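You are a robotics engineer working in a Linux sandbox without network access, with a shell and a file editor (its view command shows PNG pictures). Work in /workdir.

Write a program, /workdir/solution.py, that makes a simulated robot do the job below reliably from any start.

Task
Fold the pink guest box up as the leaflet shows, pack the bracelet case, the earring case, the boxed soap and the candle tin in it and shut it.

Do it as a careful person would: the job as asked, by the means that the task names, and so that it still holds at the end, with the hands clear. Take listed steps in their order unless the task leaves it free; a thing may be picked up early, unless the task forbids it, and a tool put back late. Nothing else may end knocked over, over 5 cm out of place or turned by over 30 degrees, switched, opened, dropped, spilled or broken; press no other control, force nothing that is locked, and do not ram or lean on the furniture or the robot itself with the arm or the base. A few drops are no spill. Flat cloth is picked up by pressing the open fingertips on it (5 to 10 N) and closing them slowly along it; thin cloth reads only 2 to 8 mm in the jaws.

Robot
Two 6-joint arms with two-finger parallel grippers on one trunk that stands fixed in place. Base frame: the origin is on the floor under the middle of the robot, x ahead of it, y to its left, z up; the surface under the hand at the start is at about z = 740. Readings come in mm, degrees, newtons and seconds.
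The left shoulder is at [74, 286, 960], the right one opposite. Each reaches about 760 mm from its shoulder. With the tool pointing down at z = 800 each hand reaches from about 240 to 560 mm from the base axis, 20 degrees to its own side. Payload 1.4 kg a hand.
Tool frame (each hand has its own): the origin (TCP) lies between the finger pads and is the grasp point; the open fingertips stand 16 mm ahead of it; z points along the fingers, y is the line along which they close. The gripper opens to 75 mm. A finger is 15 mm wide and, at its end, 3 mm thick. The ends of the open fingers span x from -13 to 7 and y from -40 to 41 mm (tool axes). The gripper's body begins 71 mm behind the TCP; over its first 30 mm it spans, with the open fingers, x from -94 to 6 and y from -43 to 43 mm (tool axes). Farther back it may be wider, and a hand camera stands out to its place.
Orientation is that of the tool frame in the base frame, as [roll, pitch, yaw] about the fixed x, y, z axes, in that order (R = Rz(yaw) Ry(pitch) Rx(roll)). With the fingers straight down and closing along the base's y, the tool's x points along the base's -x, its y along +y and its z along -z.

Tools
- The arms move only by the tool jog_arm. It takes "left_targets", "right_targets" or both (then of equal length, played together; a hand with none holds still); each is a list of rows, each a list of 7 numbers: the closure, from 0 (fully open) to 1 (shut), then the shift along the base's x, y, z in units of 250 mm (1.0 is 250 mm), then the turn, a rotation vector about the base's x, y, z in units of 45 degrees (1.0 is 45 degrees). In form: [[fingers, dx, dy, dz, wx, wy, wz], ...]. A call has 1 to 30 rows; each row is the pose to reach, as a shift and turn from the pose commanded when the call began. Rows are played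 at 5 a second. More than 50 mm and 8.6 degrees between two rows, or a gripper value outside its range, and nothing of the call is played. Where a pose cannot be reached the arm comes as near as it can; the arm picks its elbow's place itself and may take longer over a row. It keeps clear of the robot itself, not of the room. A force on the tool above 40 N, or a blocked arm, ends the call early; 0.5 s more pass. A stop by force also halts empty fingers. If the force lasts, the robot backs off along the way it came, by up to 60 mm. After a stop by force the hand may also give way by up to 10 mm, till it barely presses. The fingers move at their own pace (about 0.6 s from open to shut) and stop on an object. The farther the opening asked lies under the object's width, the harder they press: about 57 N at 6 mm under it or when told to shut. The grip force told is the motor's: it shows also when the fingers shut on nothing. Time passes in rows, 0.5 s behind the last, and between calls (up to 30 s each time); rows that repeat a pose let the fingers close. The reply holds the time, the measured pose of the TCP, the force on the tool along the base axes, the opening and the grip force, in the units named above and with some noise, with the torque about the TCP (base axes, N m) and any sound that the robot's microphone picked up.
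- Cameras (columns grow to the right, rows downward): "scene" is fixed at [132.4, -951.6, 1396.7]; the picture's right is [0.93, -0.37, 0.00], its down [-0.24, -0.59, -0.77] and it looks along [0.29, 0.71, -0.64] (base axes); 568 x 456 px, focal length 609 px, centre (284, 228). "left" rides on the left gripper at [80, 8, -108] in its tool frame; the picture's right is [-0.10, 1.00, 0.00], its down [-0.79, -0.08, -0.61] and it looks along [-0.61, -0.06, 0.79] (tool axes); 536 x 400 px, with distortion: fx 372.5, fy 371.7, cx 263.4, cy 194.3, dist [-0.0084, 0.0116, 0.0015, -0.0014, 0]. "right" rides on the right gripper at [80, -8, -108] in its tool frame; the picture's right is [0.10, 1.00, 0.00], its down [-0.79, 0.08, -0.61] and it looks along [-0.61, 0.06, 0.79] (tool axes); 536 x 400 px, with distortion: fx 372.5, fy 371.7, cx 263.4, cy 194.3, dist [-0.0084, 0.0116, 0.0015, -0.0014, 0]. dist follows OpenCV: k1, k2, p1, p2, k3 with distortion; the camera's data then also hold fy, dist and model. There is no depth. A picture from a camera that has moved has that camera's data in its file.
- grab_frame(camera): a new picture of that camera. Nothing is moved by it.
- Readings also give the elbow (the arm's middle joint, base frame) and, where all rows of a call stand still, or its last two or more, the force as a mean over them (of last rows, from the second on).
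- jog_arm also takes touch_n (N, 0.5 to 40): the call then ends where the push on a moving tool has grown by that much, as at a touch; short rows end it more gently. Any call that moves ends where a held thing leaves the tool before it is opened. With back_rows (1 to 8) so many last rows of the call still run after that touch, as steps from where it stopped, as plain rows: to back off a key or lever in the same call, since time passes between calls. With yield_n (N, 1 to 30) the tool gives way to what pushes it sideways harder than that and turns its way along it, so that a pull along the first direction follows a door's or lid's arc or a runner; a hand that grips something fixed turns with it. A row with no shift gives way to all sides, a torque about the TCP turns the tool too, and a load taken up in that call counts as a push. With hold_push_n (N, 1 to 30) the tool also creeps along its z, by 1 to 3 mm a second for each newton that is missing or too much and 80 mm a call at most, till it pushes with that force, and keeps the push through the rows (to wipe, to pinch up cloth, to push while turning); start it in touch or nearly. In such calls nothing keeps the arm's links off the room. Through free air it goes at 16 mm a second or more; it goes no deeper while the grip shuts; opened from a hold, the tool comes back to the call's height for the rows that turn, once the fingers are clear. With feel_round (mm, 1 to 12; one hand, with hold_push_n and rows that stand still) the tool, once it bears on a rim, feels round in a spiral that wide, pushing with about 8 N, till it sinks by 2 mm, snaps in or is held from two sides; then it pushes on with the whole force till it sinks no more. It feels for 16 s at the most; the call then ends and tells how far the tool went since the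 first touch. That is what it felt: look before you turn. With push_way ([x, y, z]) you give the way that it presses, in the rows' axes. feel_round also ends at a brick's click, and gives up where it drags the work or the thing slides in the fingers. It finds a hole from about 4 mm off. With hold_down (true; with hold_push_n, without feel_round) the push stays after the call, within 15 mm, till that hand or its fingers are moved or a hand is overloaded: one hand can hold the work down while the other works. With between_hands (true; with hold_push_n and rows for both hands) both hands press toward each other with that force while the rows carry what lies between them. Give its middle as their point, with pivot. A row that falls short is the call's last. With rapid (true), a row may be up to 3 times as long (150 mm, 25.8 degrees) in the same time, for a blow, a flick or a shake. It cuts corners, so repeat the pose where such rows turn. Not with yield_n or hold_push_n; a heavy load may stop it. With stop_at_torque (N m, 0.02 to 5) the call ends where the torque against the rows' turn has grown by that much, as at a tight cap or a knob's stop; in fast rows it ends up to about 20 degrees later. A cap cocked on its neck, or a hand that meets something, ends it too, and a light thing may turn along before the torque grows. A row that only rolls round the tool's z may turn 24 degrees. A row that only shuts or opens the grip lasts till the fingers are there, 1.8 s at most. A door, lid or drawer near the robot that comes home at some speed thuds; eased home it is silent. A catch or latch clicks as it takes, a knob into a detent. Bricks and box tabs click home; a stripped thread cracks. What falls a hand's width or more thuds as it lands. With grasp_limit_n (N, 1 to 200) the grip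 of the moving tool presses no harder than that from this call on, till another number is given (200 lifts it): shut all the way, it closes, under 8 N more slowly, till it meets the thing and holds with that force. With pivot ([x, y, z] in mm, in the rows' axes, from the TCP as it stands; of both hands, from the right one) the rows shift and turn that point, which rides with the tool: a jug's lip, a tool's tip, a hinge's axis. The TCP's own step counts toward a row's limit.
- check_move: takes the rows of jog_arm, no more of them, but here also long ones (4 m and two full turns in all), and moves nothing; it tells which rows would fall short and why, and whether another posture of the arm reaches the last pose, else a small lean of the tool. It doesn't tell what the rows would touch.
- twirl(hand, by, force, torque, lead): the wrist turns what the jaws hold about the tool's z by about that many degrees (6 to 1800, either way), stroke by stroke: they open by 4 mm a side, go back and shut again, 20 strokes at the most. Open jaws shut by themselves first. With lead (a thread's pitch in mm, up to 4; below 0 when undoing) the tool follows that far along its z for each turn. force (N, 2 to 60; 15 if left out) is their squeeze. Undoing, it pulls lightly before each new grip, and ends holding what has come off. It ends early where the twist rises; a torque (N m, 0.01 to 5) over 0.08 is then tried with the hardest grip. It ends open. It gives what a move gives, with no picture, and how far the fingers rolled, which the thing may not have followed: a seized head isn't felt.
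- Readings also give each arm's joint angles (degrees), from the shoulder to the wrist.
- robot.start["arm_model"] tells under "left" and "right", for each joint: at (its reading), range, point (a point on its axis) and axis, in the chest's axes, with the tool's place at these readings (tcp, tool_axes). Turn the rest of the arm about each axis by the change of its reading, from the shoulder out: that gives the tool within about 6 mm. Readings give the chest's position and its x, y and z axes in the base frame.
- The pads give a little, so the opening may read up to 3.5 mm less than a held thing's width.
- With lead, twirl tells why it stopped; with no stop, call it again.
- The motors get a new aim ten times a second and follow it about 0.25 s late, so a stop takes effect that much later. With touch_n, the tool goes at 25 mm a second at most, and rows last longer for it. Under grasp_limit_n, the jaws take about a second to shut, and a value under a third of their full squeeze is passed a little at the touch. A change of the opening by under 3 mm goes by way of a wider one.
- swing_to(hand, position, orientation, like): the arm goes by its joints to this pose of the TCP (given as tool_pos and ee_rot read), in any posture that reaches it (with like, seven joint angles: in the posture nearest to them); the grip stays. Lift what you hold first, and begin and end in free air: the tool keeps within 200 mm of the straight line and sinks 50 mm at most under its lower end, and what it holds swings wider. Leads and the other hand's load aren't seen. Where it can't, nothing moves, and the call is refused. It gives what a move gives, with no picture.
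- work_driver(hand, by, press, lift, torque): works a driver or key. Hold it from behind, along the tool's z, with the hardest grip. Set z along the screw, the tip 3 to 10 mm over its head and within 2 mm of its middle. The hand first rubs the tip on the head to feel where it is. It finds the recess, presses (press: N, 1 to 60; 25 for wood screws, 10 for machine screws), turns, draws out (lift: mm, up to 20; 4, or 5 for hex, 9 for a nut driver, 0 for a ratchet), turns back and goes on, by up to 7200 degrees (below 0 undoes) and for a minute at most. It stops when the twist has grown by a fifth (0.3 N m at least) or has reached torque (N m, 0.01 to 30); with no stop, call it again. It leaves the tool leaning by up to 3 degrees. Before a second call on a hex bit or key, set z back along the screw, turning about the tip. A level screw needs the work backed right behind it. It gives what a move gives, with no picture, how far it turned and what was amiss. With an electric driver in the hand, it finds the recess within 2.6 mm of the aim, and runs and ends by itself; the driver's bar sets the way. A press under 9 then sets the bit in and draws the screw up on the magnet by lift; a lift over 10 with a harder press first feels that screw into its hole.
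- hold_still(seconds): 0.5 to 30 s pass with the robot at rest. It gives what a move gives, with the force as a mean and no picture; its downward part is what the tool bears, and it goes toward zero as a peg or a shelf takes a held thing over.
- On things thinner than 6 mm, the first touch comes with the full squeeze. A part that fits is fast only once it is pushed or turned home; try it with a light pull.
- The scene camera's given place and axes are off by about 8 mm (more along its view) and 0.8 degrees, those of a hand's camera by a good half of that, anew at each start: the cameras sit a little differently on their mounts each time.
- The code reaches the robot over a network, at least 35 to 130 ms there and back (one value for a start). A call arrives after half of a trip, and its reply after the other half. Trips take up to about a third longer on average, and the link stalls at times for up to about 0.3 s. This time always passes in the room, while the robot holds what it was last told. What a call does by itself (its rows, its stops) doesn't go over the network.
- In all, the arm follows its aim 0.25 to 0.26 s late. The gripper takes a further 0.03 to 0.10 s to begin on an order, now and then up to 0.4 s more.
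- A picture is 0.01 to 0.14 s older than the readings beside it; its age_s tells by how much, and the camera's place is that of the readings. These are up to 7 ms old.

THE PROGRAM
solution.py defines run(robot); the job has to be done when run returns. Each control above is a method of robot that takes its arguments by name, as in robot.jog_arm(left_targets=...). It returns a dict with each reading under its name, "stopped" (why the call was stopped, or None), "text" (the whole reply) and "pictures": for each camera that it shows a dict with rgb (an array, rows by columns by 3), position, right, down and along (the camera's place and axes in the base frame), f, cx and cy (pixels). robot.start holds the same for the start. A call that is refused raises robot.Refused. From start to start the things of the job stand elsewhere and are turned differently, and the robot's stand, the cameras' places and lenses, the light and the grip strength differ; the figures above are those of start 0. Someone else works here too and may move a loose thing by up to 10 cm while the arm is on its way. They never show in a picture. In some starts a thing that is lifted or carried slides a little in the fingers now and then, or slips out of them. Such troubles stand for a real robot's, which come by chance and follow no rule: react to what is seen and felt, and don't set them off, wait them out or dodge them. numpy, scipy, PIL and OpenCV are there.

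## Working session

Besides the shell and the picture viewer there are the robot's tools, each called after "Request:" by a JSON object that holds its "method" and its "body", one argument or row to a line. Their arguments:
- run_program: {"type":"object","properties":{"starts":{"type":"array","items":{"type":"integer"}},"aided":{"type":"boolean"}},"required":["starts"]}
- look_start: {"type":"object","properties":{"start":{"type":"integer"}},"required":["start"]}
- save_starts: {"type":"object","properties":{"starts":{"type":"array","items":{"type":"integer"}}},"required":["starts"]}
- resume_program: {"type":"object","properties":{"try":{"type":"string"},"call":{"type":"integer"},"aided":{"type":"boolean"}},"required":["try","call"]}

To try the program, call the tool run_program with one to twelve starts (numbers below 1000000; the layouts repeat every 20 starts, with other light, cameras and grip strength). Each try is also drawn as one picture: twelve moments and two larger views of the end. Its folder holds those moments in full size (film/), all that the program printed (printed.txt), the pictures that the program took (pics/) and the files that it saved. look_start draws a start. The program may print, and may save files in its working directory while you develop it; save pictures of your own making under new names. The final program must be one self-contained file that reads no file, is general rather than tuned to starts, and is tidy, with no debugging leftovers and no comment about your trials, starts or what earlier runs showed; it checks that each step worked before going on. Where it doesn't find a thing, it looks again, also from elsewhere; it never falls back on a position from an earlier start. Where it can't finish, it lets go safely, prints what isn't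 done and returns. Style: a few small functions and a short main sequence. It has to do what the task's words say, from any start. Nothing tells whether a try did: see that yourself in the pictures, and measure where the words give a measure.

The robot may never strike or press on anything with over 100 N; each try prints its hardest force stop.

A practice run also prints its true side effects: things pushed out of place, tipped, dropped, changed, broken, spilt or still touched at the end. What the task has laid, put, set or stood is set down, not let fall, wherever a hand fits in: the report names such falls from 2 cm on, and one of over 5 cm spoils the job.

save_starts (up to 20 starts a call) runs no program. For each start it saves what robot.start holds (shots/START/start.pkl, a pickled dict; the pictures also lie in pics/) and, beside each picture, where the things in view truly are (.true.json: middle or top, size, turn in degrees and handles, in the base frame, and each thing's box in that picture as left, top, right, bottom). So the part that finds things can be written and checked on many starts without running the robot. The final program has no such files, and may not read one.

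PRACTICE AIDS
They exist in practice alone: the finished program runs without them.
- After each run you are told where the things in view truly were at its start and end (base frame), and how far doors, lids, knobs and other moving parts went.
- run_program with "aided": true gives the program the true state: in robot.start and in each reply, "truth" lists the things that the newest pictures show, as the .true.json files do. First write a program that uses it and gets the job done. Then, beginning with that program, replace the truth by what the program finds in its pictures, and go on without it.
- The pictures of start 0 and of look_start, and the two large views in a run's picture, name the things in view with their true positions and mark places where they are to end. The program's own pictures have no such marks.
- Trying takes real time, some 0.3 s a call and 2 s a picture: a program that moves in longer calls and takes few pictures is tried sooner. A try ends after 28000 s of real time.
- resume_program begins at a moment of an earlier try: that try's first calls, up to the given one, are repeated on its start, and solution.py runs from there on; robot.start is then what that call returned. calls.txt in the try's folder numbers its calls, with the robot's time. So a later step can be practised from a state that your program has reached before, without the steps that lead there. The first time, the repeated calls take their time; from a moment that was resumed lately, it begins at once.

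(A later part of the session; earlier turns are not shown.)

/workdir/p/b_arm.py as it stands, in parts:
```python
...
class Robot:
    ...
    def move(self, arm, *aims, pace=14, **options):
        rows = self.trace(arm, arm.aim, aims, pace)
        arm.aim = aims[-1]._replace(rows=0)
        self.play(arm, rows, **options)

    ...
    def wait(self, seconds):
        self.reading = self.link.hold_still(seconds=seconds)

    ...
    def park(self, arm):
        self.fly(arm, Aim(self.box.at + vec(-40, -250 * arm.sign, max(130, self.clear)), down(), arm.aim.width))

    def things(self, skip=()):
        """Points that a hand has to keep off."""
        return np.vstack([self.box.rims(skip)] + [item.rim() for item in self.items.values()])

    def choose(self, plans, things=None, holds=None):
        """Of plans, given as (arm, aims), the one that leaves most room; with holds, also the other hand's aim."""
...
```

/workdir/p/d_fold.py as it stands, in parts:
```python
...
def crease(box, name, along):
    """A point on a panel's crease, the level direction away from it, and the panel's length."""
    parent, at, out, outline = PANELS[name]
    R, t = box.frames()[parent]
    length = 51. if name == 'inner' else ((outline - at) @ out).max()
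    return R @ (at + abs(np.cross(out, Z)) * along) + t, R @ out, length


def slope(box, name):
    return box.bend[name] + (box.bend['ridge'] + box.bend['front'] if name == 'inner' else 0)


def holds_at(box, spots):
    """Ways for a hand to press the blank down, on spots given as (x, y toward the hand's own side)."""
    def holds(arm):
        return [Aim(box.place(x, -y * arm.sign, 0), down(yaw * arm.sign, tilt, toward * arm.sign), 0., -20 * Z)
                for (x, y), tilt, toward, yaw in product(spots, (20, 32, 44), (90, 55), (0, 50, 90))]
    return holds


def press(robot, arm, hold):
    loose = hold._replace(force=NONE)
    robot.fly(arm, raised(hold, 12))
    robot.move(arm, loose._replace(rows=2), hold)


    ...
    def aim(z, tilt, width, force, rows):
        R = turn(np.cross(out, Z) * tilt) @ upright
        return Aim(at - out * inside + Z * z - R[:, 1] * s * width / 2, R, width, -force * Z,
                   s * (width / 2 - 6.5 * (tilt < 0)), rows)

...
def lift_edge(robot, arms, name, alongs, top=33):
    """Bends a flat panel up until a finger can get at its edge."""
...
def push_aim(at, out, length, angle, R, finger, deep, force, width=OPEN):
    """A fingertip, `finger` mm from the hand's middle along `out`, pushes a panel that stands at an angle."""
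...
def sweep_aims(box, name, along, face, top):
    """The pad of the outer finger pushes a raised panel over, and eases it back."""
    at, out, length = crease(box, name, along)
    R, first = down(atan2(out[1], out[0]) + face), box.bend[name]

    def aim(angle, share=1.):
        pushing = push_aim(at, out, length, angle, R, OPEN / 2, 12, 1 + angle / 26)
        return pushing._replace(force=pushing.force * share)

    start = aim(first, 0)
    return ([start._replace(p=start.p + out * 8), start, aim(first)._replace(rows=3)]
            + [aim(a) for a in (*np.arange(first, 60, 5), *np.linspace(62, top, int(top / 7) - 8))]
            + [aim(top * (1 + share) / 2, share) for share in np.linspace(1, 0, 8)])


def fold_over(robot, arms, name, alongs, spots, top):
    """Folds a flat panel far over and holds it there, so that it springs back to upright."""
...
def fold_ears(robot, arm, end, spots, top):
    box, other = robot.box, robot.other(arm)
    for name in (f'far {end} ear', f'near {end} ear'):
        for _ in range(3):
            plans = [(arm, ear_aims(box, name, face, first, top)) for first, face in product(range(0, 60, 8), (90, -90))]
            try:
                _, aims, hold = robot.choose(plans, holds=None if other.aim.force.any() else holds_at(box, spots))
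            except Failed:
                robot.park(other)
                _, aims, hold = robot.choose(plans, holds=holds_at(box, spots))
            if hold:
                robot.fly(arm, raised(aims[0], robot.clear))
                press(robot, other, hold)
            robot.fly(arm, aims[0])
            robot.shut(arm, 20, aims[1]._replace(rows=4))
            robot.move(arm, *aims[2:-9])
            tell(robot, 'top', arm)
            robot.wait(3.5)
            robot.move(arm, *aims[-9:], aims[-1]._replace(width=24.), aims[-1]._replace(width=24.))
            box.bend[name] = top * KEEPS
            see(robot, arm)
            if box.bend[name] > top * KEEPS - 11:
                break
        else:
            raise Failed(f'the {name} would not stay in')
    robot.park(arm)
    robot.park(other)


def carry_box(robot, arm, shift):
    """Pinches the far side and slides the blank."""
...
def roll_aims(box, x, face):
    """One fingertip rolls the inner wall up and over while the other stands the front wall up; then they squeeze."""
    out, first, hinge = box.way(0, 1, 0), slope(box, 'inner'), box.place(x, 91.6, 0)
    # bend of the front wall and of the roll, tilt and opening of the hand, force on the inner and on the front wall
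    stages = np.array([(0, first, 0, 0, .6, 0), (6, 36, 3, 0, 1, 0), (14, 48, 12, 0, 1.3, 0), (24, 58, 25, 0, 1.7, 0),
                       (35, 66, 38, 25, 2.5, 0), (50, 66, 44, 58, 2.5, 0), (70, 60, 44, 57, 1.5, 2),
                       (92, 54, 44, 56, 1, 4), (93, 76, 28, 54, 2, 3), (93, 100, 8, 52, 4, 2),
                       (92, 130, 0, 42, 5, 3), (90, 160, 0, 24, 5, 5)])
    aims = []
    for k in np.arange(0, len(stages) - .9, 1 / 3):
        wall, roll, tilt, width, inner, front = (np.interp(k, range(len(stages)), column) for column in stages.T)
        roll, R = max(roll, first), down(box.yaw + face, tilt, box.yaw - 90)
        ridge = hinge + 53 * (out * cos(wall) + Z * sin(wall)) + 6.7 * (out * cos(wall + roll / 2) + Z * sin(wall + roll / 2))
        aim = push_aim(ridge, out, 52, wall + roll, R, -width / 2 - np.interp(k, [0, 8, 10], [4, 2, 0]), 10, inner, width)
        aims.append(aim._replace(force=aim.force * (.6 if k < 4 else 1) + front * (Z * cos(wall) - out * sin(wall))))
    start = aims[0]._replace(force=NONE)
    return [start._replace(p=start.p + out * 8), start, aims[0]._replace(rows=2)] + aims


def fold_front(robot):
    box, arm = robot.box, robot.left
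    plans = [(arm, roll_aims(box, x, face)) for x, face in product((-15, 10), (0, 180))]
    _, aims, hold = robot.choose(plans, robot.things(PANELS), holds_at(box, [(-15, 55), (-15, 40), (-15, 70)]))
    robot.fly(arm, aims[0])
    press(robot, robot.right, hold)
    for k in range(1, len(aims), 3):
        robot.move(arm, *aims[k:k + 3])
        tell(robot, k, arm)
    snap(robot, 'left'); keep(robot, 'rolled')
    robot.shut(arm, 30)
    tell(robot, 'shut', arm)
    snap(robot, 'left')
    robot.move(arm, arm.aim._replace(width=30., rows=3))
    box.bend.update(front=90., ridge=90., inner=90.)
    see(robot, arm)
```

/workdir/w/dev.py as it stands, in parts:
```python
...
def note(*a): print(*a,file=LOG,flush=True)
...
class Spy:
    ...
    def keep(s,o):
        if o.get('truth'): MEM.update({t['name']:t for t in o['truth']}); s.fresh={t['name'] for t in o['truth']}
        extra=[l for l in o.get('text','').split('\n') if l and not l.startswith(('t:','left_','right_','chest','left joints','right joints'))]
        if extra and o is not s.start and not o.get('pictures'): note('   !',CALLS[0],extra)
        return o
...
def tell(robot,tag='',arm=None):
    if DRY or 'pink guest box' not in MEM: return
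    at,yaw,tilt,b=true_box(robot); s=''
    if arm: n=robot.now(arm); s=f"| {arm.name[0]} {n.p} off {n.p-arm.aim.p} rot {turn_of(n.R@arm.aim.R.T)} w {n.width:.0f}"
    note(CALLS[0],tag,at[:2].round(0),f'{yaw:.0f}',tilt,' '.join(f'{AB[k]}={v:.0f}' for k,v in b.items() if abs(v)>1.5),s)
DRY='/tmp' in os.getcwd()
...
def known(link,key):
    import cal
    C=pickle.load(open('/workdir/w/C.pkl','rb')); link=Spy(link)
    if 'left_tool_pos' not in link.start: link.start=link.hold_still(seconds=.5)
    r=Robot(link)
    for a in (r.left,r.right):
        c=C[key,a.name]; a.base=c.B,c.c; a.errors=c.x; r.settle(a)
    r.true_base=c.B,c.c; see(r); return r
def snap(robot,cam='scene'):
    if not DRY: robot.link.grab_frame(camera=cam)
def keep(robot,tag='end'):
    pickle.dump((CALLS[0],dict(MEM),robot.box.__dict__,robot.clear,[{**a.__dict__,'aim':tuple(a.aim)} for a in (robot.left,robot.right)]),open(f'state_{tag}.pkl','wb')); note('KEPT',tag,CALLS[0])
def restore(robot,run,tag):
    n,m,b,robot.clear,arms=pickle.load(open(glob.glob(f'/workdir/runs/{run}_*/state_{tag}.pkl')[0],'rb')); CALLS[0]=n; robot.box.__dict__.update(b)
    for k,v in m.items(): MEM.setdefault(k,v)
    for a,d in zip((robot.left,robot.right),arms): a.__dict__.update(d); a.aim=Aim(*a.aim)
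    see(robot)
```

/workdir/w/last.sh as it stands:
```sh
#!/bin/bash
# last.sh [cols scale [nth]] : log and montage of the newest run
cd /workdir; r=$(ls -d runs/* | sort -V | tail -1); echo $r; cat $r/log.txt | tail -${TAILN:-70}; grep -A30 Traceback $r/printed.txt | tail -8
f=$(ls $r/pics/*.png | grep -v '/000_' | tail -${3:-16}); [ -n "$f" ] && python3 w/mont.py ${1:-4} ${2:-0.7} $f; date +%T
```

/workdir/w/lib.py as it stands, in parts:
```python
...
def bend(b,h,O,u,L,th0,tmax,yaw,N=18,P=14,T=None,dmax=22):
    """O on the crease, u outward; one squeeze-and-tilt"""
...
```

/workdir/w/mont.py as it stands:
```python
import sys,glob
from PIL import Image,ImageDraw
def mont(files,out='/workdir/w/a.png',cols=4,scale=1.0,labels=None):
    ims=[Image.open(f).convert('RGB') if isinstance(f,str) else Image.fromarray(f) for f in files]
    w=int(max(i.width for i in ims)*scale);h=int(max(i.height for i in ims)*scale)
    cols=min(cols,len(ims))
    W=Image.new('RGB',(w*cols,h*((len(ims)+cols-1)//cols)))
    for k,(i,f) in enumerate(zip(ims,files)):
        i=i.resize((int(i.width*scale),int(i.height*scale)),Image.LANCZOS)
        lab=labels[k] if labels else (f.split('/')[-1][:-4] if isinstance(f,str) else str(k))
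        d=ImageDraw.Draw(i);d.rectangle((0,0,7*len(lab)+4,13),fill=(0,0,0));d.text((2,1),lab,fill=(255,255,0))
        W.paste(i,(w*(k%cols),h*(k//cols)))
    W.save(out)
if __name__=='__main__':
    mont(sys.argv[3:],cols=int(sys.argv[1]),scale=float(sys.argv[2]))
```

View /workdir/w/a.png

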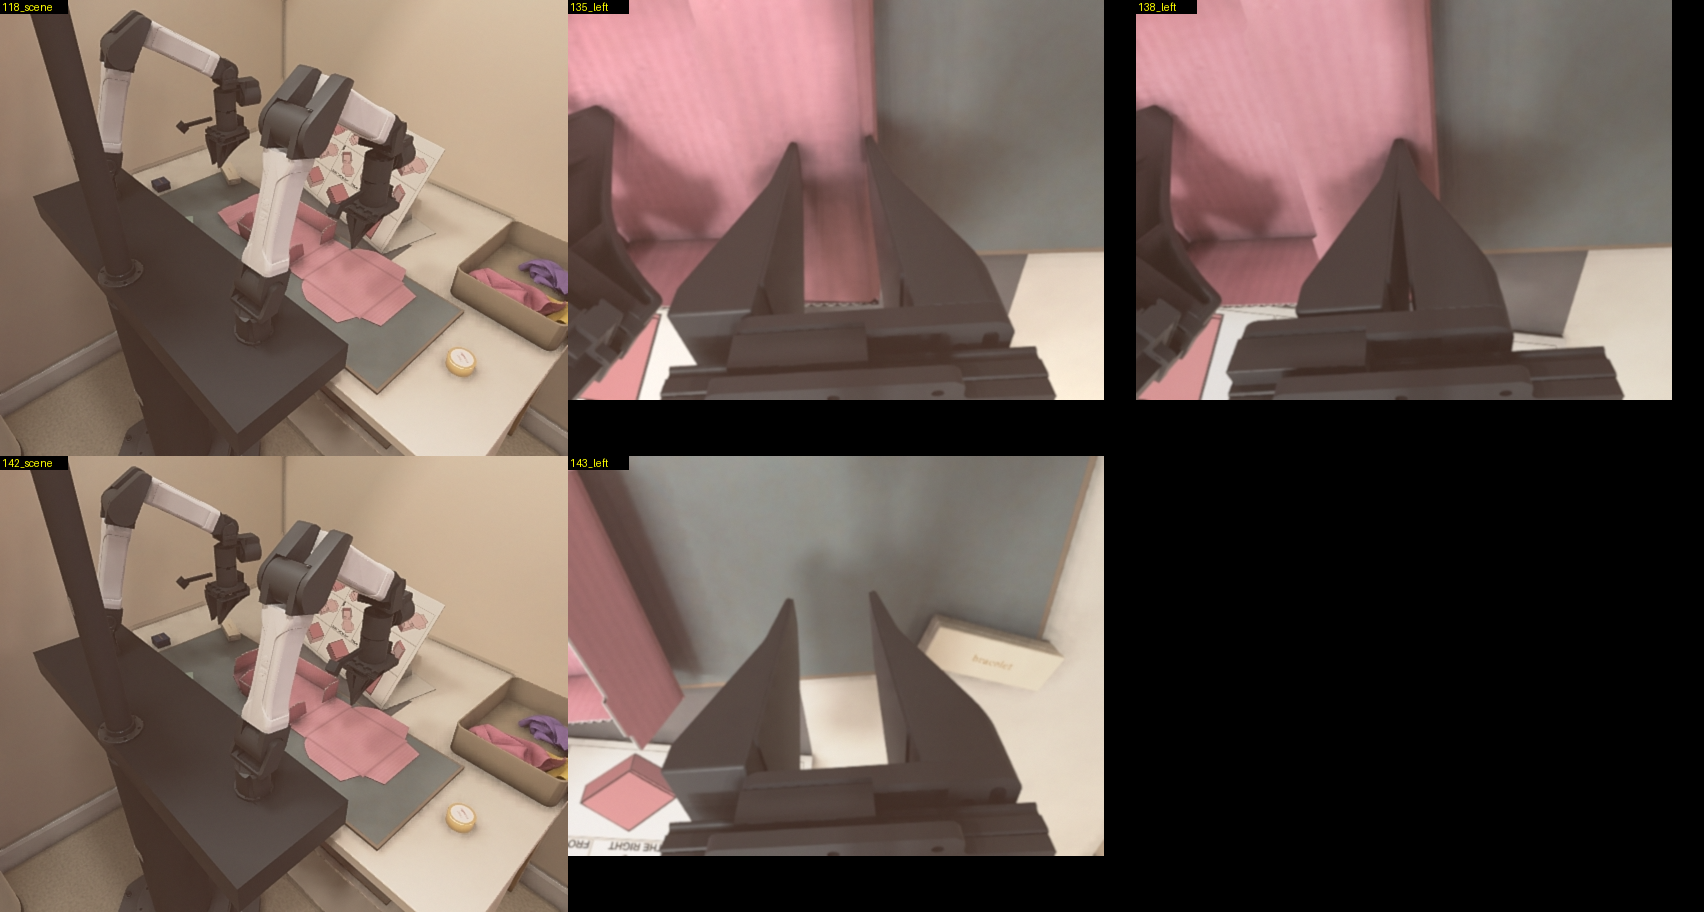

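```bash
cd /workdir; python3 - <<'E'
s=open('p/d_fold.py').read()
s=s.replace('''(50, 66, 44, 58, 2.5, 0), (70, 60, 44, 57, 1.5, 2),
                       (92, 54, 44, 56, 1, 4), (93, 76, 28, 54, 2, 3), (93, 100, 8, 52, 4, 2),
                       (92, 130, 0, 42, 5, 3), (90, 160, 0, 24, 5, 5)])''','''(50, 66, 44, 58, 2, 0), (68, 60, 44, 57, 1.2, 1.2),
                       (81, 58, 44, 56, 1, 2), (82, 80, 30, 54, 2, 1), (83, 105, 8, 52, 4, 1),
                       (85, 132, 0, 42, 5, 3), (88, 160, 0, 24, 5, 5)])''')
s=s.replace('''    plans = [(arm, roll_aims(box, x, face))''','''    if slope(box, 'inner') < 12:
        lift_edge(robot, [arm], 'inner', (-15, 10))
    plans = [(arm, roll_aims(box, x, face))''')
open('p/d_fold.py','w').write(s)
E
cat > solution.py <<'E'
import sys; sys.path.insert(0,'/workdir/w')
from dev import *
def run(link):
    r=known(link,'003_start17'); L,R=r.left,r.right
    if not DRY: restore(r,'030','ears')
    fold_front(r); keep(r,'front'); r.park(R); r.park(L); snap(r); snap(r,'left'); tell(r)
E
python3 w/dry.py 17 50| tail
```

```text
dry ok
```

Request:
{"method": "resume_program", "body": {
  "try": "030_start17",
  "call": 88,
  "aided": true
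}}

```text
start 17: the program ran to its end; ended at 256 s after 23 calls; force stops 0; side effects: none; picture: runs/031_start17/film.png
truly, at the start (base frame, mm): pink guest box middle [348.0, -28.0, 750.0], turned 180.0 degrees; bracelet case middle [478.0, 340.0, 760.0], turned 69.0 degrees; pink guest box inside top [348.0, -30.0, 752.0], turned 180.0 degrees; earring case middle [278.0, 437.0, 753.0], turned -94.0 degrees; boxed soap middle [210.0, 180.0, 760.0], turned 60.0 degrees; candle tin middle [366.0, -557.0, 753.0], turned 57.0 degrees; pink guest box inner wall middle [348.0, 149.0, 750.0], turned to 0.0 degrees (shut 90.0, open 0.0); pink guest box wall top middle [348.0, 120.0, 750.0], turned to -0.0 degrees (shut 90.0, open 0.0); pink guest box front wall middle [348.0, 90.0, 750.0], turned to -0.0 degrees (shut 90.0, open 0.0); pink guest box lid flap middle [348.0, -368.0, 750.0], turned to 0.0 degrees (shut 90.0, open 0.0); pink guest box right front ear middle [235.0, 89.0, 750.0], turned to -0.0 degrees (shut 90.0, open 0.0); pink guest box left front ear middle [461.0, 89.0, 750.0], turned to -0.0 degrees (shut 90.0, open 0.0); pink guest box right lid wing middle [245.0, -263.0, 750.0], turned to 0.0 degrees (shut 90.0, open 0.0); pink guest box lid middle [348.0, -260.0, 750.0], turned to 0.0 degrees (shut 90.0, open 0.0); pink guest box right side middle [235.0, -28.0, 750.0], turned to 0.0 degrees (shut 90.0, open 0.0); packing board middle [348.0, -50.0, 744.0], turned -90.0 degrees
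truly, at the end (base frame, mm): pink guest box middle [388.0, -32.0, 750.0], turned -180.0 degrees; bracelet case middle [478.0, 340.0, 760.0], turned 69.0 degrees; earring case middle [278.0, 437.0, 753.0], turned -94.0 degrees; boxed soap middle [210.0, 180.0, 760.0], turned 60.0 degrees; candle tin middle [366.0, -557.0, 753.0], turned 57.0 degrees; pink guest box lid middle [390.0, -264.0, 750.0], turned to -0.0 degrees (shut 90.0, open 0.0); pink guest box right lid wing middle [287.0, -268.0, 751.0], turned to 0.0 degrees (shut 90.0, open 0.0); pink guest box inner wall middle [387.0, 78.0, 818.0], turned to 59.1 degrees (shut 90.0, open 0.0); pink guest box wall top middle [387.0, 94.0, 795.0], turned to 19.6 degrees (shut 90.0, open 0.0); pink guest box lid flap middle [391.0, -372.0, 750.0], turned to 0.0 degrees (shut 90.0, open 0.0); pink guest box front wall middle [387.0, 76.0, 771.0], turned to 51.3 degrees (shut 90.0, open 0.0); pink guest box right front ear middle [324.0, 61.0, 782.0], turned to 78.9 degrees (shut 90.0, open 0.0); pink guest box right back ear middle [326.0, -123.0, 782.0], turned to 85.2 degrees (shut 90.0, open 0.0); pink guest box back wall middle [389.0, -151.0, 750.0], turned to 0.0 degrees (shut 90.0, open 0.0); pink guest box left lid wing middle [493.0, -266.0, 751.0], turned to 0.0 degrees (shut 90.0, open 0.0); pink guest box left back ear middle [451.0, -123.0, 782.0], turned to 84.6 degrees (shut 90.0, open 0.0)
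truly, parts that move: pink guest box inner wall turns from 90 (shut) to 0 (open) degrees: 0 at the start, -0.1 to 104.5 on the way, 59.1 at the end; pink guest box wall top turns from 90 (shut) to 0 (open) degrees: -0 at the start, -0 to 43.1 on the way, 19.6 at the end; pink guest box front wall turns from 90 (shut) to 0 (open) degrees: -0 at the start, -0.2 to 92.2 on the way, 51.3 at the end; pink guest box lid flap turns from 90 (shut) to 0 (open) degrees: 0 at the start, 0 to 0 on the way, 0 at the end; pink guest box right front ear turns from 90 (shut) to 0 (open) degrees: -0 at the start, -1.1 to 137.6 on the way, 78.9 at the end; pink guest box left front ear turns from 90 (shut) to 0 (open) degrees: -0 at the start, -1 to 137 on the way, 79.2 at the end; pink guest box right lid wing turns from 90 (shut) to 0 (open) degrees: 0 at the start, 0 to 0 on the way, 0 at the end; pink guest box lid turns from 90 (shut) to 0 (open) degrees: 0 at the start, -0.1 to 0.2 on the way, -0 at the end
```

```bash
cd /workdir; TAILN=60 w/last.sh 2 1.0
```

```text
runs/031_start17
0 see [41. -3.] 0 0 Efn=79 Ebn=85 T=12 I=8 
88 see [41. -3.] 0 0 Efn=79 Ebn=85 T=12 I=8 
room left 17.99
92 1 [41. -3.] 0 0 Sn=79 Sf=80 Efn=78 Ebn=85 Ebf=85 T=12 I=8 | l [ 25.48 199.12   8.37] off [-0.52 -2.1   1.38] rot [-0.69 -0.1   0.05] w 0
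93 4 [41. -3.] 0 0 Sn=79 Sf=80 Efn=78 Ebn=85 Ebf=85 F=4 T=20 I=12 | l [ 25.49 192.27  26.23] off [-0.51  2.46 -5.14] rot [0.49 0.31 0.05] w 0
94 7 [41. -3.] 0 0 Sn=79 Sf=80 Efn=78 Ebn=85 Ebf=85 F=10 T=28 I=17 | l [ 24.93 176.31  45.26] off [-1.07  3.17 -5.38] rot [ 1.4   0.34 -0.19] w 0
95 10 [41. -3.] 0 0 Sn=79 Efn=78 Eff=78 Ebn=85 Ebf=85 F=16 T=36 I=22 | l [ 24.59 157.77  59.72] off [-1.41  6.51 -5.78] rot [2.23 0.2  0.04] w 0
96 13 [41. -3.] 0 0 Sn=79 Efn=78 Eff=78 Ebn=85 Ebf=85 F=32 T=43 I=24 | l [ 25.12 139.96  67.82] off [-0.88  0.52  0.84] rot [ 0.8   0.1  -0.27] w 25
97 16 [40. -3.] 0 0 Sn=79 Efn=78 Eff=78 Ebn=85 Ebf=85 F=50 T=40 I=22 | l [ 25.52 128.27  65.61] off [-0.48 -0.99  3.51] rot [ 0.11 -0.18 -0.35] w 57
98 19 [40. -3.] 0 0 Sn=77 Efn=83 Eff=83 Ebn=85 Ebf=85 F=68 T=37 I=20 | l [ 25.99 105.82  68.87] off [-0.01  0.67  2.11] rot [-0.48  0.02 -0.08] w 57
99 22 [40. -3.] 0 0 Sn=76 Efn=88 Eff=88 Ebn=85 Ebf=85 F=83 T=33 I=18 | l [25.99 84.44 68.46] off [-0.01 -1.21  3.64] rot [-0.84 -0.08 -0.3 ] w 56
100 25 [40. -3.] 0 0 Sn=78 Efn=99 Eff=99 Ebn=85 Ebf=85 F=91 T=38 I=22 | l [26.59 71.97 63.6 ] off [ 0.59 -6.09  7.03] rot [-2.07 -0.08 -0.41] w 55
101 28 [40. -3.] 0 0 Sn=80 Efn=102 Eff=102 Ebn=85 Ebf=85 F=92 T=36 I=48 | l [28.   69.45 54.97] off [ 2.   -5.76  7.29] rot [-2.27 -0.28 -0.19] w 52
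102 31 [40. -3.] 0 0 Sn=80 Efn=100 Eff=99 Ebn=85 Ebf=85 F=92 T=25 I=70 | l [26.5  66.61 50.43] off [ 0.5  -7.3  19.96] rot [-3.25  0.16  0.15] w 43
103 34 [40. -3.] 0 0 Sn=81 Efn=98 Eff=98 Ebn=85 Ebf=85 F=92 T=20 I=78 | l [26.07 69.73 49.76] off [ 0.07 -9.04 35.28] rot [-2.74  0.2   0.03] w 36
KEPT rolled 104
105 shut [40. -4.] 0 0 Sn=83 Efn=92 Eff=92 Ebn=85 Ebf=85 F=91 T=22 I=104 | l [25.69 80.74 49.11] off [-0.31  1.97 34.63] rot [-0.78  0.22  0.03] w 13
107 see [40. -4.] 0 0 Sn=81 Efn=89 Eff=89 Ebn=85 Ebf=85 F=88 T=25 I=81 
KEPT front 107
111  [40. -4.] 0 0 Efn=79 Eff=79 Ebn=85 F=51 T=20 I=59 
18:41:46
```

View /workdir/w/a.png

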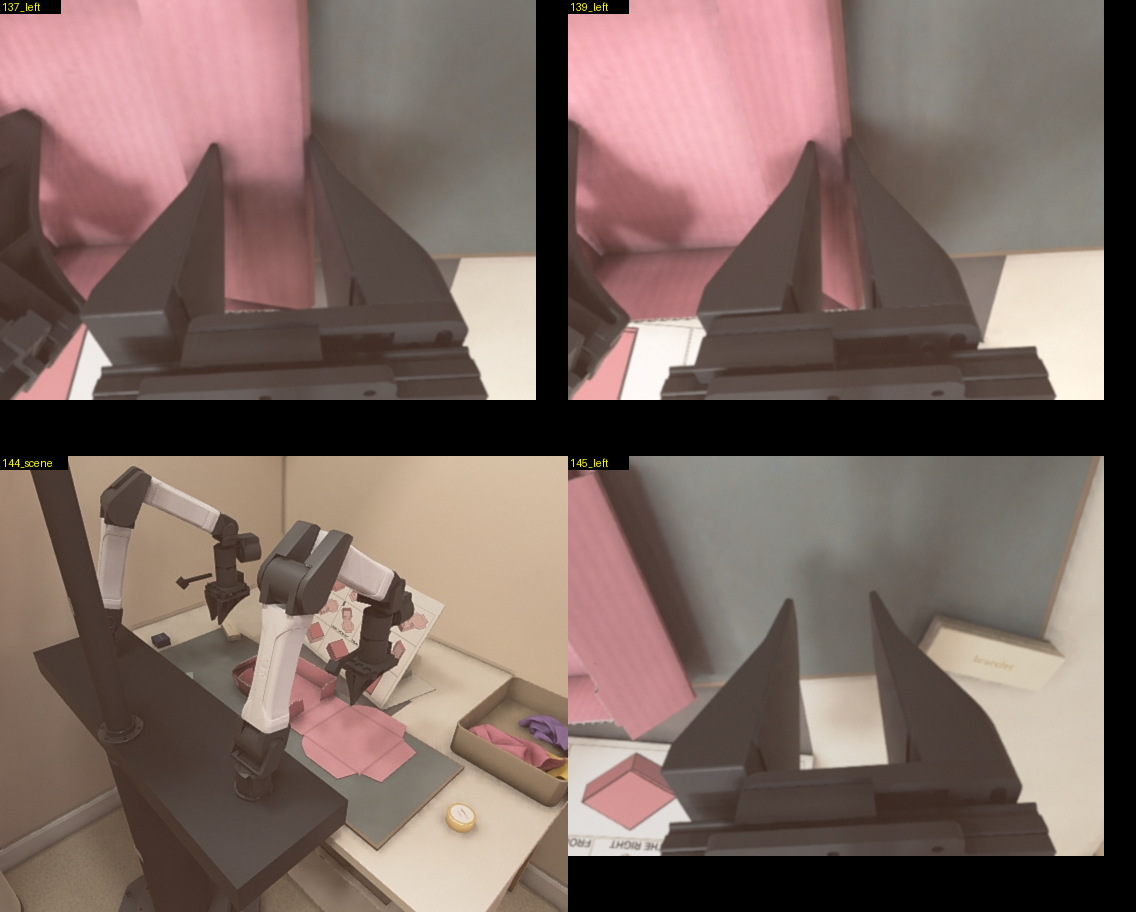

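```bash
cd /workdir; grep -HE "S[a-z]*=1(3[6-9]|[4-9][0-9])" runs/*/log.txt | cut -c1-210 | tail -40; ls runs/*/log.txt | wc -l
```

```text
runs/024_start17/log.txt:     top [-1. -1. -2.] 180.0 0 Sf=139 Efn=1 Eff=-5 Ebf=-5
runs/024_start17/log.txt:     top [-1. -1. -2.] 180.0 0 Sf=138 Efn=1 Eff=-7 Ebf=-7
runs/024_start17/log.txt:     top [-1. -1. -2.] 180.0 0 Sf=139 Efn=1 Eff=-8 Ebf=-8
runs/024_start17/log.txt:     held [-1. -1. -2.] 179.0 0 Sf=139 Efn=1 Eff=-7 Ebf=-7
runs/024_start17/log.txt:     top [-2. -1. -2.] 179.0 0 Sf=139 Efn=1 Eff=-8 Ebf=-7
runs/024_start17/log.txt:     held [-2. -1. -2.] 179.0 0 Sf=139 Efn=1 Eff=-7 Ebf=-7
runs/025_start17/log.txt:     top [-1. -1. -2.] 180.0 0 Sf=138 Efn=1 Eff=-3 Ebf=-3
runs/025_start17/log.txt:     held [-2. -1. -2.] 180.0 0 Sf=138 Efn=1 Eff=-5 Ebf=-5
runs/027_start17/log.txt:     top [-1. -1. -2.] 180.0 0 Sf=137 Eff=-4 Ebf=-4
runs/027_start17/log.txt:     held [-1. -1. -2.] 180.0 0 Sf=137 Eff=-6 Ebf=-6
runs/028_start17/log.txt:17 top [-7.  0.] 0 0 Sf=136 Eff=-3 Ebf=-3 | r [ 10.59 -68.26  25.31] off [ 1.86 -2.26 -1.09] rot [-0.18 -0.14 -0.07] w 75
runs/028_start17/log.txt:18 held [-7.  0.] 0 0 Sf=136 Eff=-4 Ebf=-4 
runs/028_start17/log.txt:39 top [48.  0.] 0 0 Sn=136 Sf=78 Efn=-2 | r [ 30.97 -64.88  29.05] off [-0.3   1.12  2.65] rot [ 0.07 -0.37  0.15] w 75
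runs/028_start17/log.txt:40 held [48.  0.] 0 0 Sn=136 Sf=78 Efn=-3 
27
```

```bash
cd /workdir; python3 - <<'E'
import cv2,glob
print(glob.glob('runs/003_start6/pics/*')[:60])
E
ls pics start0/pics | head -30
```

```text
[]
pics:

start0/pics:
000_left.json
000_left.png
000_right.json
000_right.png
000_scene.json
000_scene.png
```

```bash
cd /workdir; cat runs/024_start17/solution.py; cat runs/024_start17/log.txt | cut -c1-170 | tail -50; grep -n "def sweep" -A32 w/fold.py | head -70
```

```text
import sys; sys.path.insert(0,'/workdir/w')
from lib import *
def run(robot):
    C=pickle.load(open('/workdir/w/C.pkl','rb')); b=Bot(robot,{h:C['003_start17',h] for h in SIGN}); T=mkT(b)
    try:
        RL=lean(-90,20,-90); c,B,a=frame(b); H=c+B@[-20,110,0]
        b.play({'left':b.swing('left',H+[0,0,40],RL,.3),'right':b.swing('right',[90,-80,120],lean(0,0,90),0)})
        b.go('left',(H+[0,0,2],),step=9); qh=b.solve('left',H,RL)
        b.play({'left':[(pushq('left',qh,[0,0,-n]),.3) for n in (4,8,12,16)]}); b.st('left'); T()
        for k in range(4):
            c,B,a=frame(b)
            if a['Sf']>18: break
            bend(b,'right',c+B@[86.5,-65,0],B@[1,0,0],53,a['Sf'],33,90+np.degrees(np.arctan2(B[1,0],B[0,0])),T=T)
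        RR=lean(90,20,90)
        def row(th,F=1):
            t=np.radians(th); d=np.array([np.cos(t),0,np.sin(t)]); n=np.array([-np.sin(t),0,np.cos(t)])
            k=np.clip((th-70)/40,0,1); p=(53*d+[6,0,-14])*(1-k)+k*(44*d-4*n)
            q=b.solve('right',c+B@(p+[86.5,-40,-1]),RR)
            return pushq('right',q,F*((3+th/40)*n-(3*d if th<70 else 0))),1
        b.to('right',c+[152,-40,70],RR,1)
        b.go('right',(c+B@[152,-40,5],),step=12)
        t0=18
        for top,hold in ((130,0),(150,0),(172,0),(172,5),(172,20)):
            c,B,a=frame(b)
            b.play({'right':[row(t,min(1,(t-t0)/30)) for t in np.linspace(t0,top,int((top-t0)/7))]}); b.st('right',top); T('top')
            if hold: b.wait(hold); T('held')
            t0=top*.35
            b.play({'right':[row(t,(t-t0)/(top-t0)) for t in np.linspace(top,t0,int(top/12))]}); b.st('right',top); T('set')
            pass
        b.wait(10); T()
        b.pic('scene')
    finally: b.save()
3  l at [-21.4 113.4  -0.4] off [ 31.6 -27.3  28. ] rot [-5.6 -5.8 -0.1] F [-3.5, 1.1, 16.5] w 52.8
      [ 0.  0. -2.] 180.0 0 
6 shut r at [106.2 -67.3  -5.1] off [18.7  5.5 45.4] rot [ 0.7 -3.7 -0.4] F [1.9, 0.6, 17.1] w 67.0
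      [ 0.  0. -2.] 180.0 0 
7 top r at [ 86.5 -68.1   6.5] off [51.3 28.6 48.1] rot [  4.  -12.5   0.3] F [-1.2, 0.9, 18.1] w 38.9
     top [ 0.  0. -2.] 180.0 0 Sf=7
     eased [ 0.  0. -2.] 180.0 0 Sf=7
     set [ 0.  0. -2.] 180.0 0 Sf=7
13 shut r at [104.8 -64.   -5.1] off [17.7  8.8 45.3] rot [ 0.7 -3.8  0. ] F [1.1, 2.0, 15.8] w 67.8
      [ 0.  0. -2.] 180.0 0 Sf=7
14 top r at [ 99.4 -63.5  11.6] off [64.2 33.  52.9] rot [  5.3 -14.9   0.3] F [5.5, 0.5, 11.9] w 53.4
     top [ 0.  0. -2.] 180.0 0 Sf=46
     eased [ 0.  0. -2.] 180.0 0 Sf=29
     set [ 0.  0. -2.] 180.0 0 Sf=22
20 130 r at [ 57.4 -43.9  27.9] off [41.6 10.1 10.3] rot [ 2.7 -8.6  0.4] F [4.8, 1.3, 1.2] w 0.0
     top [-1. -1. -2.] 180.0 0 Sf=135 Efn=1
21 130 r at [126.6 -37.9  24.8] off [-3.1  2.1  2. ] rot [ 0.1  0.1 -0. ] F [-5.6, -2.9, 1.5] w 0.0
     set [-1. -1. -2.] 180.0 0 Sf=70 Efn=1 Eff=-1
22 150 r at [ 50.2 -45.1  29.2] off [40.2 12.3 24.6] rot [ 3.3 -8.   0.1] F [2.9, 0.1, 8.6] w 0.0
     top [-1. -1. -2.] 180.0 0 Sf=139 Efn=1 Eff=-5 Ebf=-5
23 150 r at [122.5 -38.9  28.7] off [-1.3  2.2  1.6] rot [ 0.2 -0.1  0.1] F [-5.6, -0.8, -0.5] w 0.0
     set [-1. -1. -2.] 180.0 0 Sf=77 Efn=1 Eff=-1 Ebf=-1
24 172 r at [ 64.9 -40.7  16.3] off [47.4 16.5 26.9] rot [ 3.8 -9.4 -0.3] F [4.9, 0.5, 7.2] w 0.0
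     top [-1. -1. -2.] 180.0 0 Sf=138 Efn=1 Eff=-7 Ebf=-7
25 172 r at [117.5 -39.4  33.4] off [-0.3  1.6  2.4] rot [ 0.2 -0.1 -0.1] F [-4.0, -1.5, 0.8] w 0.0
     set [-1. -1. -2.] 180.0 0 Sf=80 Efn=1 Eff=-1 Ebf=-1
26 172 r at [ 63.9 -40.3  16.6] off [46.4 16.8 27.2] rot [ 4.  -9.2  0.1] F [3.1, 0.7, 6.8] w 0.0
     top [-1. -1. -2.] 180.0 0 Sf=139 Efn=1 Eff=-8 Ebf=-8
     held [-1. -1. -2.] 179.0 0 Sf=139 Efn=1 Eff=-7 Ebf=-7
28 172 r at [116.2 -39.1  32.6] off [-1.6  1.9  1.6] rot [ 0.2 -0.1  0. ] F [-3.5, -1.2, 0.0] w 0.0
     set [-1. -1. -2.] 179.0 0 Sf=82 Efn=1 Eff=-1 Ebf=-1
29 172 r at [ 65.5 -41.3  14.9] off [48.7 16.6 25.4] rot [ 3.9 -9.5 -0.1] F [3.7, 0.3, 7.5] w 0.0
     top [-2. -1. -2.] 179.0 0 Sf=139 Efn=1 Eff=-8 Ebf=-7
     held [-2. -1. -2.] 179.0 0 Sf=139 Efn=1 Eff=-7 Ebf=-7
31 172 r at [116.  -41.2  33.1] off [-1.1  1.9  2.1] rot [ 0.1 -0.1 -0.1] F [-8.2, -2.6, 1.1] w 0.0
     set [-2. -1. -2.] 179.0 0 Sf=82 Efn=1 Eff=-1 Ebf=-1
      [-2. -1. -2.] 179.0 0 Sf=82 Efn=1 Eff=-1 Ebf=-1
33  TRUE box [-2. -1. -2.] yaw 179.0 tilt 0 Sn=0.0 Sf=81.9 Efn=1.2 Eff=-1.3 Ebf=-1.3 F=-0.0 T=0.4 I=-0.0 B=0.0
74:def sweep(b,h,O,u,L,R,th0,top,k=1.,hold=4):
75-    """the outer finger's pad pushes the panel over"""
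76-    s=np.sign(R[:,1]@u)
77-    def at(th,f=1.,out=0):
78-        t=np.radians(th); d=u*np.cos(t)+UP*np.sin(t); n=UP*np.cos(t)-u*np.sin(t); m=np.clip((th-70)/40,0,1)
79-        deep=min(L*np.sin(np.radians(th0))+2+max(0,th-th0)*.12,12)
80-        p=O-UP*1.5+(L*d-UP*deep)*(1-m)+m*((L-10)*d-1.5*n)+u*out
81-        Fn=k*(1.0+th/26); F=n*Fn-d*np.interp(th,[0,30,70,100],[7,5,2,0])
82-        return dict(p=p-R[:,1]*s*37.5,R=R,F=F*f,o=s*37.5,g=0,n=1)
83-    a=at(th0,0,7)
84-    if np.linalg.norm(b.P[h][0][:2]-a['p'][:2])>30: b.fly(h,a['p']+UP*12,R,0)
85-    b.do(h,{**a,'n':3},at(th0,0),{**at(th0),'n':3},at(th0)); b.st(h,'load'); b.T()
86-    b.do(h,*[at(t) for t in np.arange(th0,60,4)]); b.st(h,60); b.T()
87-    b.do(h,*[at(t) for t in np.linspace(62,top,int((top-62)/7))]); b.st(h,top); b.T('top')
88-    b.wait(hold); b.T('held'); t0=top*.5
89-    b.do(h,*[at(t,(t-t0)/(top-t0)) for t in np.linspace(top,t0,8)]); b.T('set')
90-def ear(b,h,sx,sy,top=152,r=36):
91-    b.box(); O=b.W(sx*88,sy*88,33); turn=sx*sy; best=None
92-    def at(e,y0):
93-        d=b.B@Rz(turn*e)@V(0,sy,0); return dict(p=O+d*r,R=lean(0,0,b.yaw+y0+turn*e))
94-    for y0 in (90,-90,270,-270):
95-        for e0 in range(0,50,5):
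96-            try:
97-                qs=[b.solve(h,**at(e,y0),q0=None) for e in (e0,(e0+top)/2,top)]
98-            except AssertionError: continue
99-            if max(abs(q[5]) for q in qs)<114 and abs(qs[0][5]-qs[2][5])<200 and abs(qs[0][5]-qs[1][5])<110:
100-                if best is None or e0<best[1]: best=(y0,e0)
101-                break
102-    y0,e0=best; say('ear',best)
103-    a=at(e0,y0); p=at(0,y0)['p']+b.B@V(sx*4,0,0); b.fly(h,p,a['R'],.4)
104-    b.do(h,{**a,'g':1,'n':3},dict(n=1),grasp_limit_n=20); b.st(h,'pinch'); b.T()
105-    b.do(h,*[{**at(e,y0),'n':1} for e in np.linspace(e0,top,int((top-e0)/7.5)+2)[1:]]); b.st(h,'top'); b.T('top')
106-    b.wait(3.5)
```

```bash
cd /workdir; cat > solution.py <<'E'
import sys; sys.path.insert(0,'/workdir/w')
from dev import *
def run(link):
    r=known(link,'003_start17'); L,R=r.left,r.right; box=r.box
    r.park(L); name='far side'; alongs=(66,75,50)
    arm=lift_edge(r,[R],name,alongs)
    plans=[(arm,sweep_aims(box,name,-a*arm.sign,f*arm.sign,142)) for a,f in product(alongs,(90,-90))]
    arm,aims,hold=r.choose(plans,r.things(PANELS),holds_at(box,[(0,82),(0,110)]))
    r.fly(arm,aims[0]); press(r,L,hold); r.move(arm,*aims[1:-7]); tell(r,'top',arm)
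    at,out,length=crease(box,name,(aims[0].p-box.at)[1])
    for ang,f in ((144,9),(147,12),(150,15),(153,19),(156,24)):
        r.move(arm,push_aim(at,out,length,ang,aims[0].R,OPEN/2,12,f)._replace(rows=3)); tell(r,f,arm); note(r.reading['right_ft_force'])
    r.wait(4); tell(r,'held'); snap(r,'right')
    r.move(arm,aims[-8]._replace(rows=4),*aims[-7:]); tell(r,'set'); r.park(L); r.park(R); tell(r); snap(r)
E
python3 w/dry.py 17 | tail
```

```text
dry ok
```

Request:
{"method": "run_program", "body": {
  "starts": [17],
  "aided": true
}}

```text
start 17: the program ran to its end; ended at 66 s after 34 calls; force stops 0; side effects: none; picture: runs/032_start17/film.png
truly, at the start (base frame, mm): pink guest box middle [348.0, -28.0, 750.0], turned 180.0 degrees; bracelet case middle [478.0, 340.0, 760.0], turned 69.0 degrees; pink guest box inside top [348.0, -30.0, 752.0], turned 180.0 degrees; earring case middle [278.0, 437.0, 753.0], turned -94.0 degrees; boxed soap middle [210.0, 180.0, 760.0], turned 60.0 degrees; candle tin middle [366.0, -557.0, 753.0], turned 57.0 degrees; pink guest box inner wall middle [348.0, 149.0, 750.0], turned to 0.0 degrees (shut 90.0, open 0.0); pink guest box wall top middle [348.0, 120.0, 750.0], turned to -0.0 degrees (shut 90.0, open 0.0); pink guest box front wall middle [348.0, 90.0, 750.0], turned to -0.0 degrees (shut 90.0, open 0.0); pink guest box lid flap middle [348.0, -368.0, 750.0], turned to 0.0 degrees (shut 90.0, open 0.0); pink guest box right front ear middle [235.0, 89.0, 750.0], turned to -0.0 degrees (shut 90.0, open 0.0); pink guest box left front ear middle [461.0, 89.0, 750.0], turned to -0.0 degrees (shut 90.0, open 0.0); pink guest box right lid wing middle [245.0, -263.0, 750.0],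 turned to 0.0 degrees (shut 90.0, open 0.0); pink guest box lid middle [348.0, -260.0, 750.0], turned to 0.0 degrees (shut 90.0, open 0.0); pink guest box right side middle [235.0, -28.0, 750.0], turned to 0.0 degrees (shut 90.0, open 0.0); packing board middle [348.0, -50.0, 744.0], turned -90.0 degrees
truly, at the end (base frame, mm): pink guest box middle [332.0, -28.0, 750.0], turned 180.0 degrees; bracelet case middle [478.0, 340.0, 760.0], turned 69.0 degrees; pink guest box inside top [332.0, -30.0, 752.0], turned 180.0 degrees; earring case middle [278.0, 437.0, 753.0], turned -94.0 degrees; boxed soap middle [210.0, 180.0, 760.0], turned 60.0 degrees; candle tin middle [366.0, -557.0, 753.0], turned 57.0 degrees; pink guest box lid middle [331.0, -260.0, 751.0], turned to -0.1 degrees (shut 90.0, open 0.0); pink guest box right lid wing middle [228.0, -262.0, 751.0], turned to -0.0 degrees (shut 90.0, open 0.0); pink guest box inner wall middle [333.0, 149.0, 751.0], turned to 0.0 degrees (shut 90.0, open 0.0); pink guest box lid flap middle [330.0, -368.0, 750.0], turned to 0.0 degrees (shut 90.0, open 0.0); pink guest box wall top middle [333.0, 120.0, 751.0], turned to 0.0 degrees (shut 90.0, open 0.0); pink guest box front wall middle [333.0, 90.0, 751.0], turned to 0.0 degrees (shut 90.0, open 0.0); pink guest box back wall middle [331.0, -147.0, 751.0], turned to 0.1 degrees (shut 90.0, open 0.0); pink guest box left lid wing middle [434.0, -264.0, 751.0], turned to 0.0 degrees (shut 90.0, open 0.0); pink guest box right back ear middle [218.0, -145.0, 751.0], turned to 0.1 degrees (shut 90.0, open 0.0); pink guest box left front ear middle [429.0, 87.0, 777.0], turned to -18.1 degrees (shut 90.0, open 0.0)
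truly, parts that move: pink guest box inner wall turns from 90 (shut) to 0 (open) degrees: 0 at the start, 0 to 0 on the way, 0 at the end; pink guest box wall top turns from 90 (shut) to 0 (open) degrees: -0 at the start, -0 to -0 on the way, 0 at the end; pink guest box front wall turns from 90 (shut) to 0 (open) degrees: -0 at the start, -0 to -0 on the way, 0 at the end; pink guest box lid flap turns from 90 (shut) to 0 (open) degrees: 0 at the start, 0 to 0 on the way, 0 at the end; pink guest box right front ear turns from 90 (shut) to 0 (open) degrees: -0 at the start, -0 to -0 on the way, 0 at the end; pink guest box left front ear turns from 90 (shut) to 0 (open) degrees: -0 at the start, -36.3 to -0 on the way, -18.1 at the end; pink guest box right lid wing turns from 90 (shut) to 0 (open) degrees: 0 at the start, 0 to 0 on the way, -0 at the end; pink guest box lid turns from 90 (shut) to 0 (open) degrees: 0 at the start, -0.2 to 0 on the way, -0.1 at the end
```

```bash
cd /workdir; TAILN=60 w/last.sh 2 1.0
```

```text
runs/032_start17
0 see [0. 0.] 0 0  
room right 18.0
5 top [1. 0.] 0 0 Sf=6 
6 held [1. 0.] 0 0 Sf=6 | r [ 79.39 -67.1   -1.07] off [-18.84  -1.1  -17.52] rot [0.1  4.19 0.89] w 7
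7 see [ 1. -1.] 0 0 Sf=6 
room right 18.0
11 top [-6.  0.] 0 0 Sf=37 
12 held [-6.  0.] 0 0 Sf=37 | r [ 98.88 -65.43  10.05] off [-0.02  1.57 -6.39] rot [0.82 0.25 0.31] w 49
13 see [-6.  0.] 0 0 Sf=16 
room right 18.0
17 top [-7.  0.] 0 0 Sf=57 
18 held [-14.   0.] 0 0 Sf=49 | r [ 89.51 -63.39   9.67] off [-0.68  2.61 -6.78] rot [0.99 0.5  0.42] w 48
19 see [-15.   0.] 0 0 Sf=24 
room right 18.0
23 top [-15.   0.] 0 0 Sf=137 Eff=-4 Ebf=-4 | r [  3.01 -69.1   24.9 ] off [ 2.29 -3.1  -1.5 ] rot [-0.58  0.32 -0.25] w 75
24 9 [-15.   0.] 0 0 Sf=138 Eff=-7 Ebf=-7 | r [  2.05 -68.57  23.68] off [ 2.28 -2.57 -1.55] rot [-0.26  0.07 -0.16] w 75
[4.9, 0.3, 6.7]
25 12 [-15.   0.] 0 0 Sf=142 Eff=-14 Ebf=-14 | r [ -0.27 -68.31  21.35] off [ 1.31 -2.31 -2.04] rot [-0.17 -0.04 -0.16] w 75
[6.3, 0.5, 8.9]
26 15 [-15.   0.] 0 0 Sf=144 Eff=-21 Ebf=-21 | r [ -3.06 -68.65  18.66] off [-0.23 -2.65 -2.83] rot [-0.17  0.15 -0.06] w 75
[7.7, 0.9, 9.9]
27 19 [-15.   0.] 0 0 Sf=148 Eff=-31 Ebf=-31 | r [ -6.32 -69.24  15.62] off [-2.33 -3.24 -3.92] rot [-0.36  0.65  0.05] w 75
[9.2, 0.3, 14.2]
28 24 [-15.   0.] 0 0 Sf=150 Eff=-36 Ebf=-41 | r [ -8.11 -68.93  13.3 ] off [-3.07 -2.93 -4.23] rot [-0.16  0.73 -0.05] w 75
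[8.9, -1.5, 20.5]
29 held [-16.   0.] 0 0 Sf=150 Eff=-36 Ebf=-43 
31 set [-16.   0.] 0 0 Sf=89 Eff=-18 Ebf=-21 
33  [-16.   0.] 0 0  
18:46:28
```

```bash
cd /workdir; python3 - <<'E'
s=open('p/d_fold.py').read()
s=s.replace('''        pushing = push_aim(at, out, length, angle, R, OPEN / 2, 12, 1 + angle / 26)
''','''        shove = np.interp(angle, [138, 155], [0, 16]) if 'side' in name else 0
        pushing = push_aim(at, out, length, angle, R, OPEN / 2, 12, 1 + angle / 26 + shove)
''')
s=s.replace('''+ [aim(a) for a in (*np.arange(first, 60, 5), *np.linspace(62, top, int(top / 7) - 8))]''','''+ [aim(a) for a in (*np.arange(first, 60, 5), *np.linspace(62, top - 14, int(top / 7) - 10),
                                *np.linspace(top - 10, top, 4))]''')
s=s.replace("for first, face in product(range(0, 60, 8), (90, -90))","for first, face in product(range(0, 70, 8), (90, -90))")
open('p/d_fold.py','w').write(s)
E
cat > solution.py <<'E'
import sys; sys.path.insert(0,'/workdir/w')
from dev import *
def run(link):
    r=known(link,'003_start17'); L,R=r.left,r.right
    r.park(L)
    fold_over(r,[R],'far side',(66,75,50),[(0,82),(0,110)],155)
    carry_box(r,R,X*(52-r.box.at[0]))
    fold_over(r,[R],'near side',(66,75,50),[(0,82),(30,82),(0,110)],155); keep(r,'sides')
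    if DRY: r.box.bend.update({k:-20 for k in PANELS if 'ear' in k[-3:]})
    fold_ears(r,R,'back',[(0,82),(0,110)],140)
    lift_edge(r,[L],'inner',(-8,8),42)
    fold_ears(r,L,'front',[(-15,55),(-15,120)],140); keep(r,'ears'); snap(r)
    fold_front(r); keep(r,'front'); r.park(R); r.park(L); snap(r); snap(r,'left'); tell(r)
E
python3 w/dry.py 17 | tail; grep room /tmp/runs/log.txt
```

```text
dry ok
room right 18.0
room right 18.0
room right 18.0
room right 17.99
room right 17.99
room right 18.0
room right 17.93
room left 18.0
room left 17.98
room left -9.13
room left 17.74
room left 17.99
```

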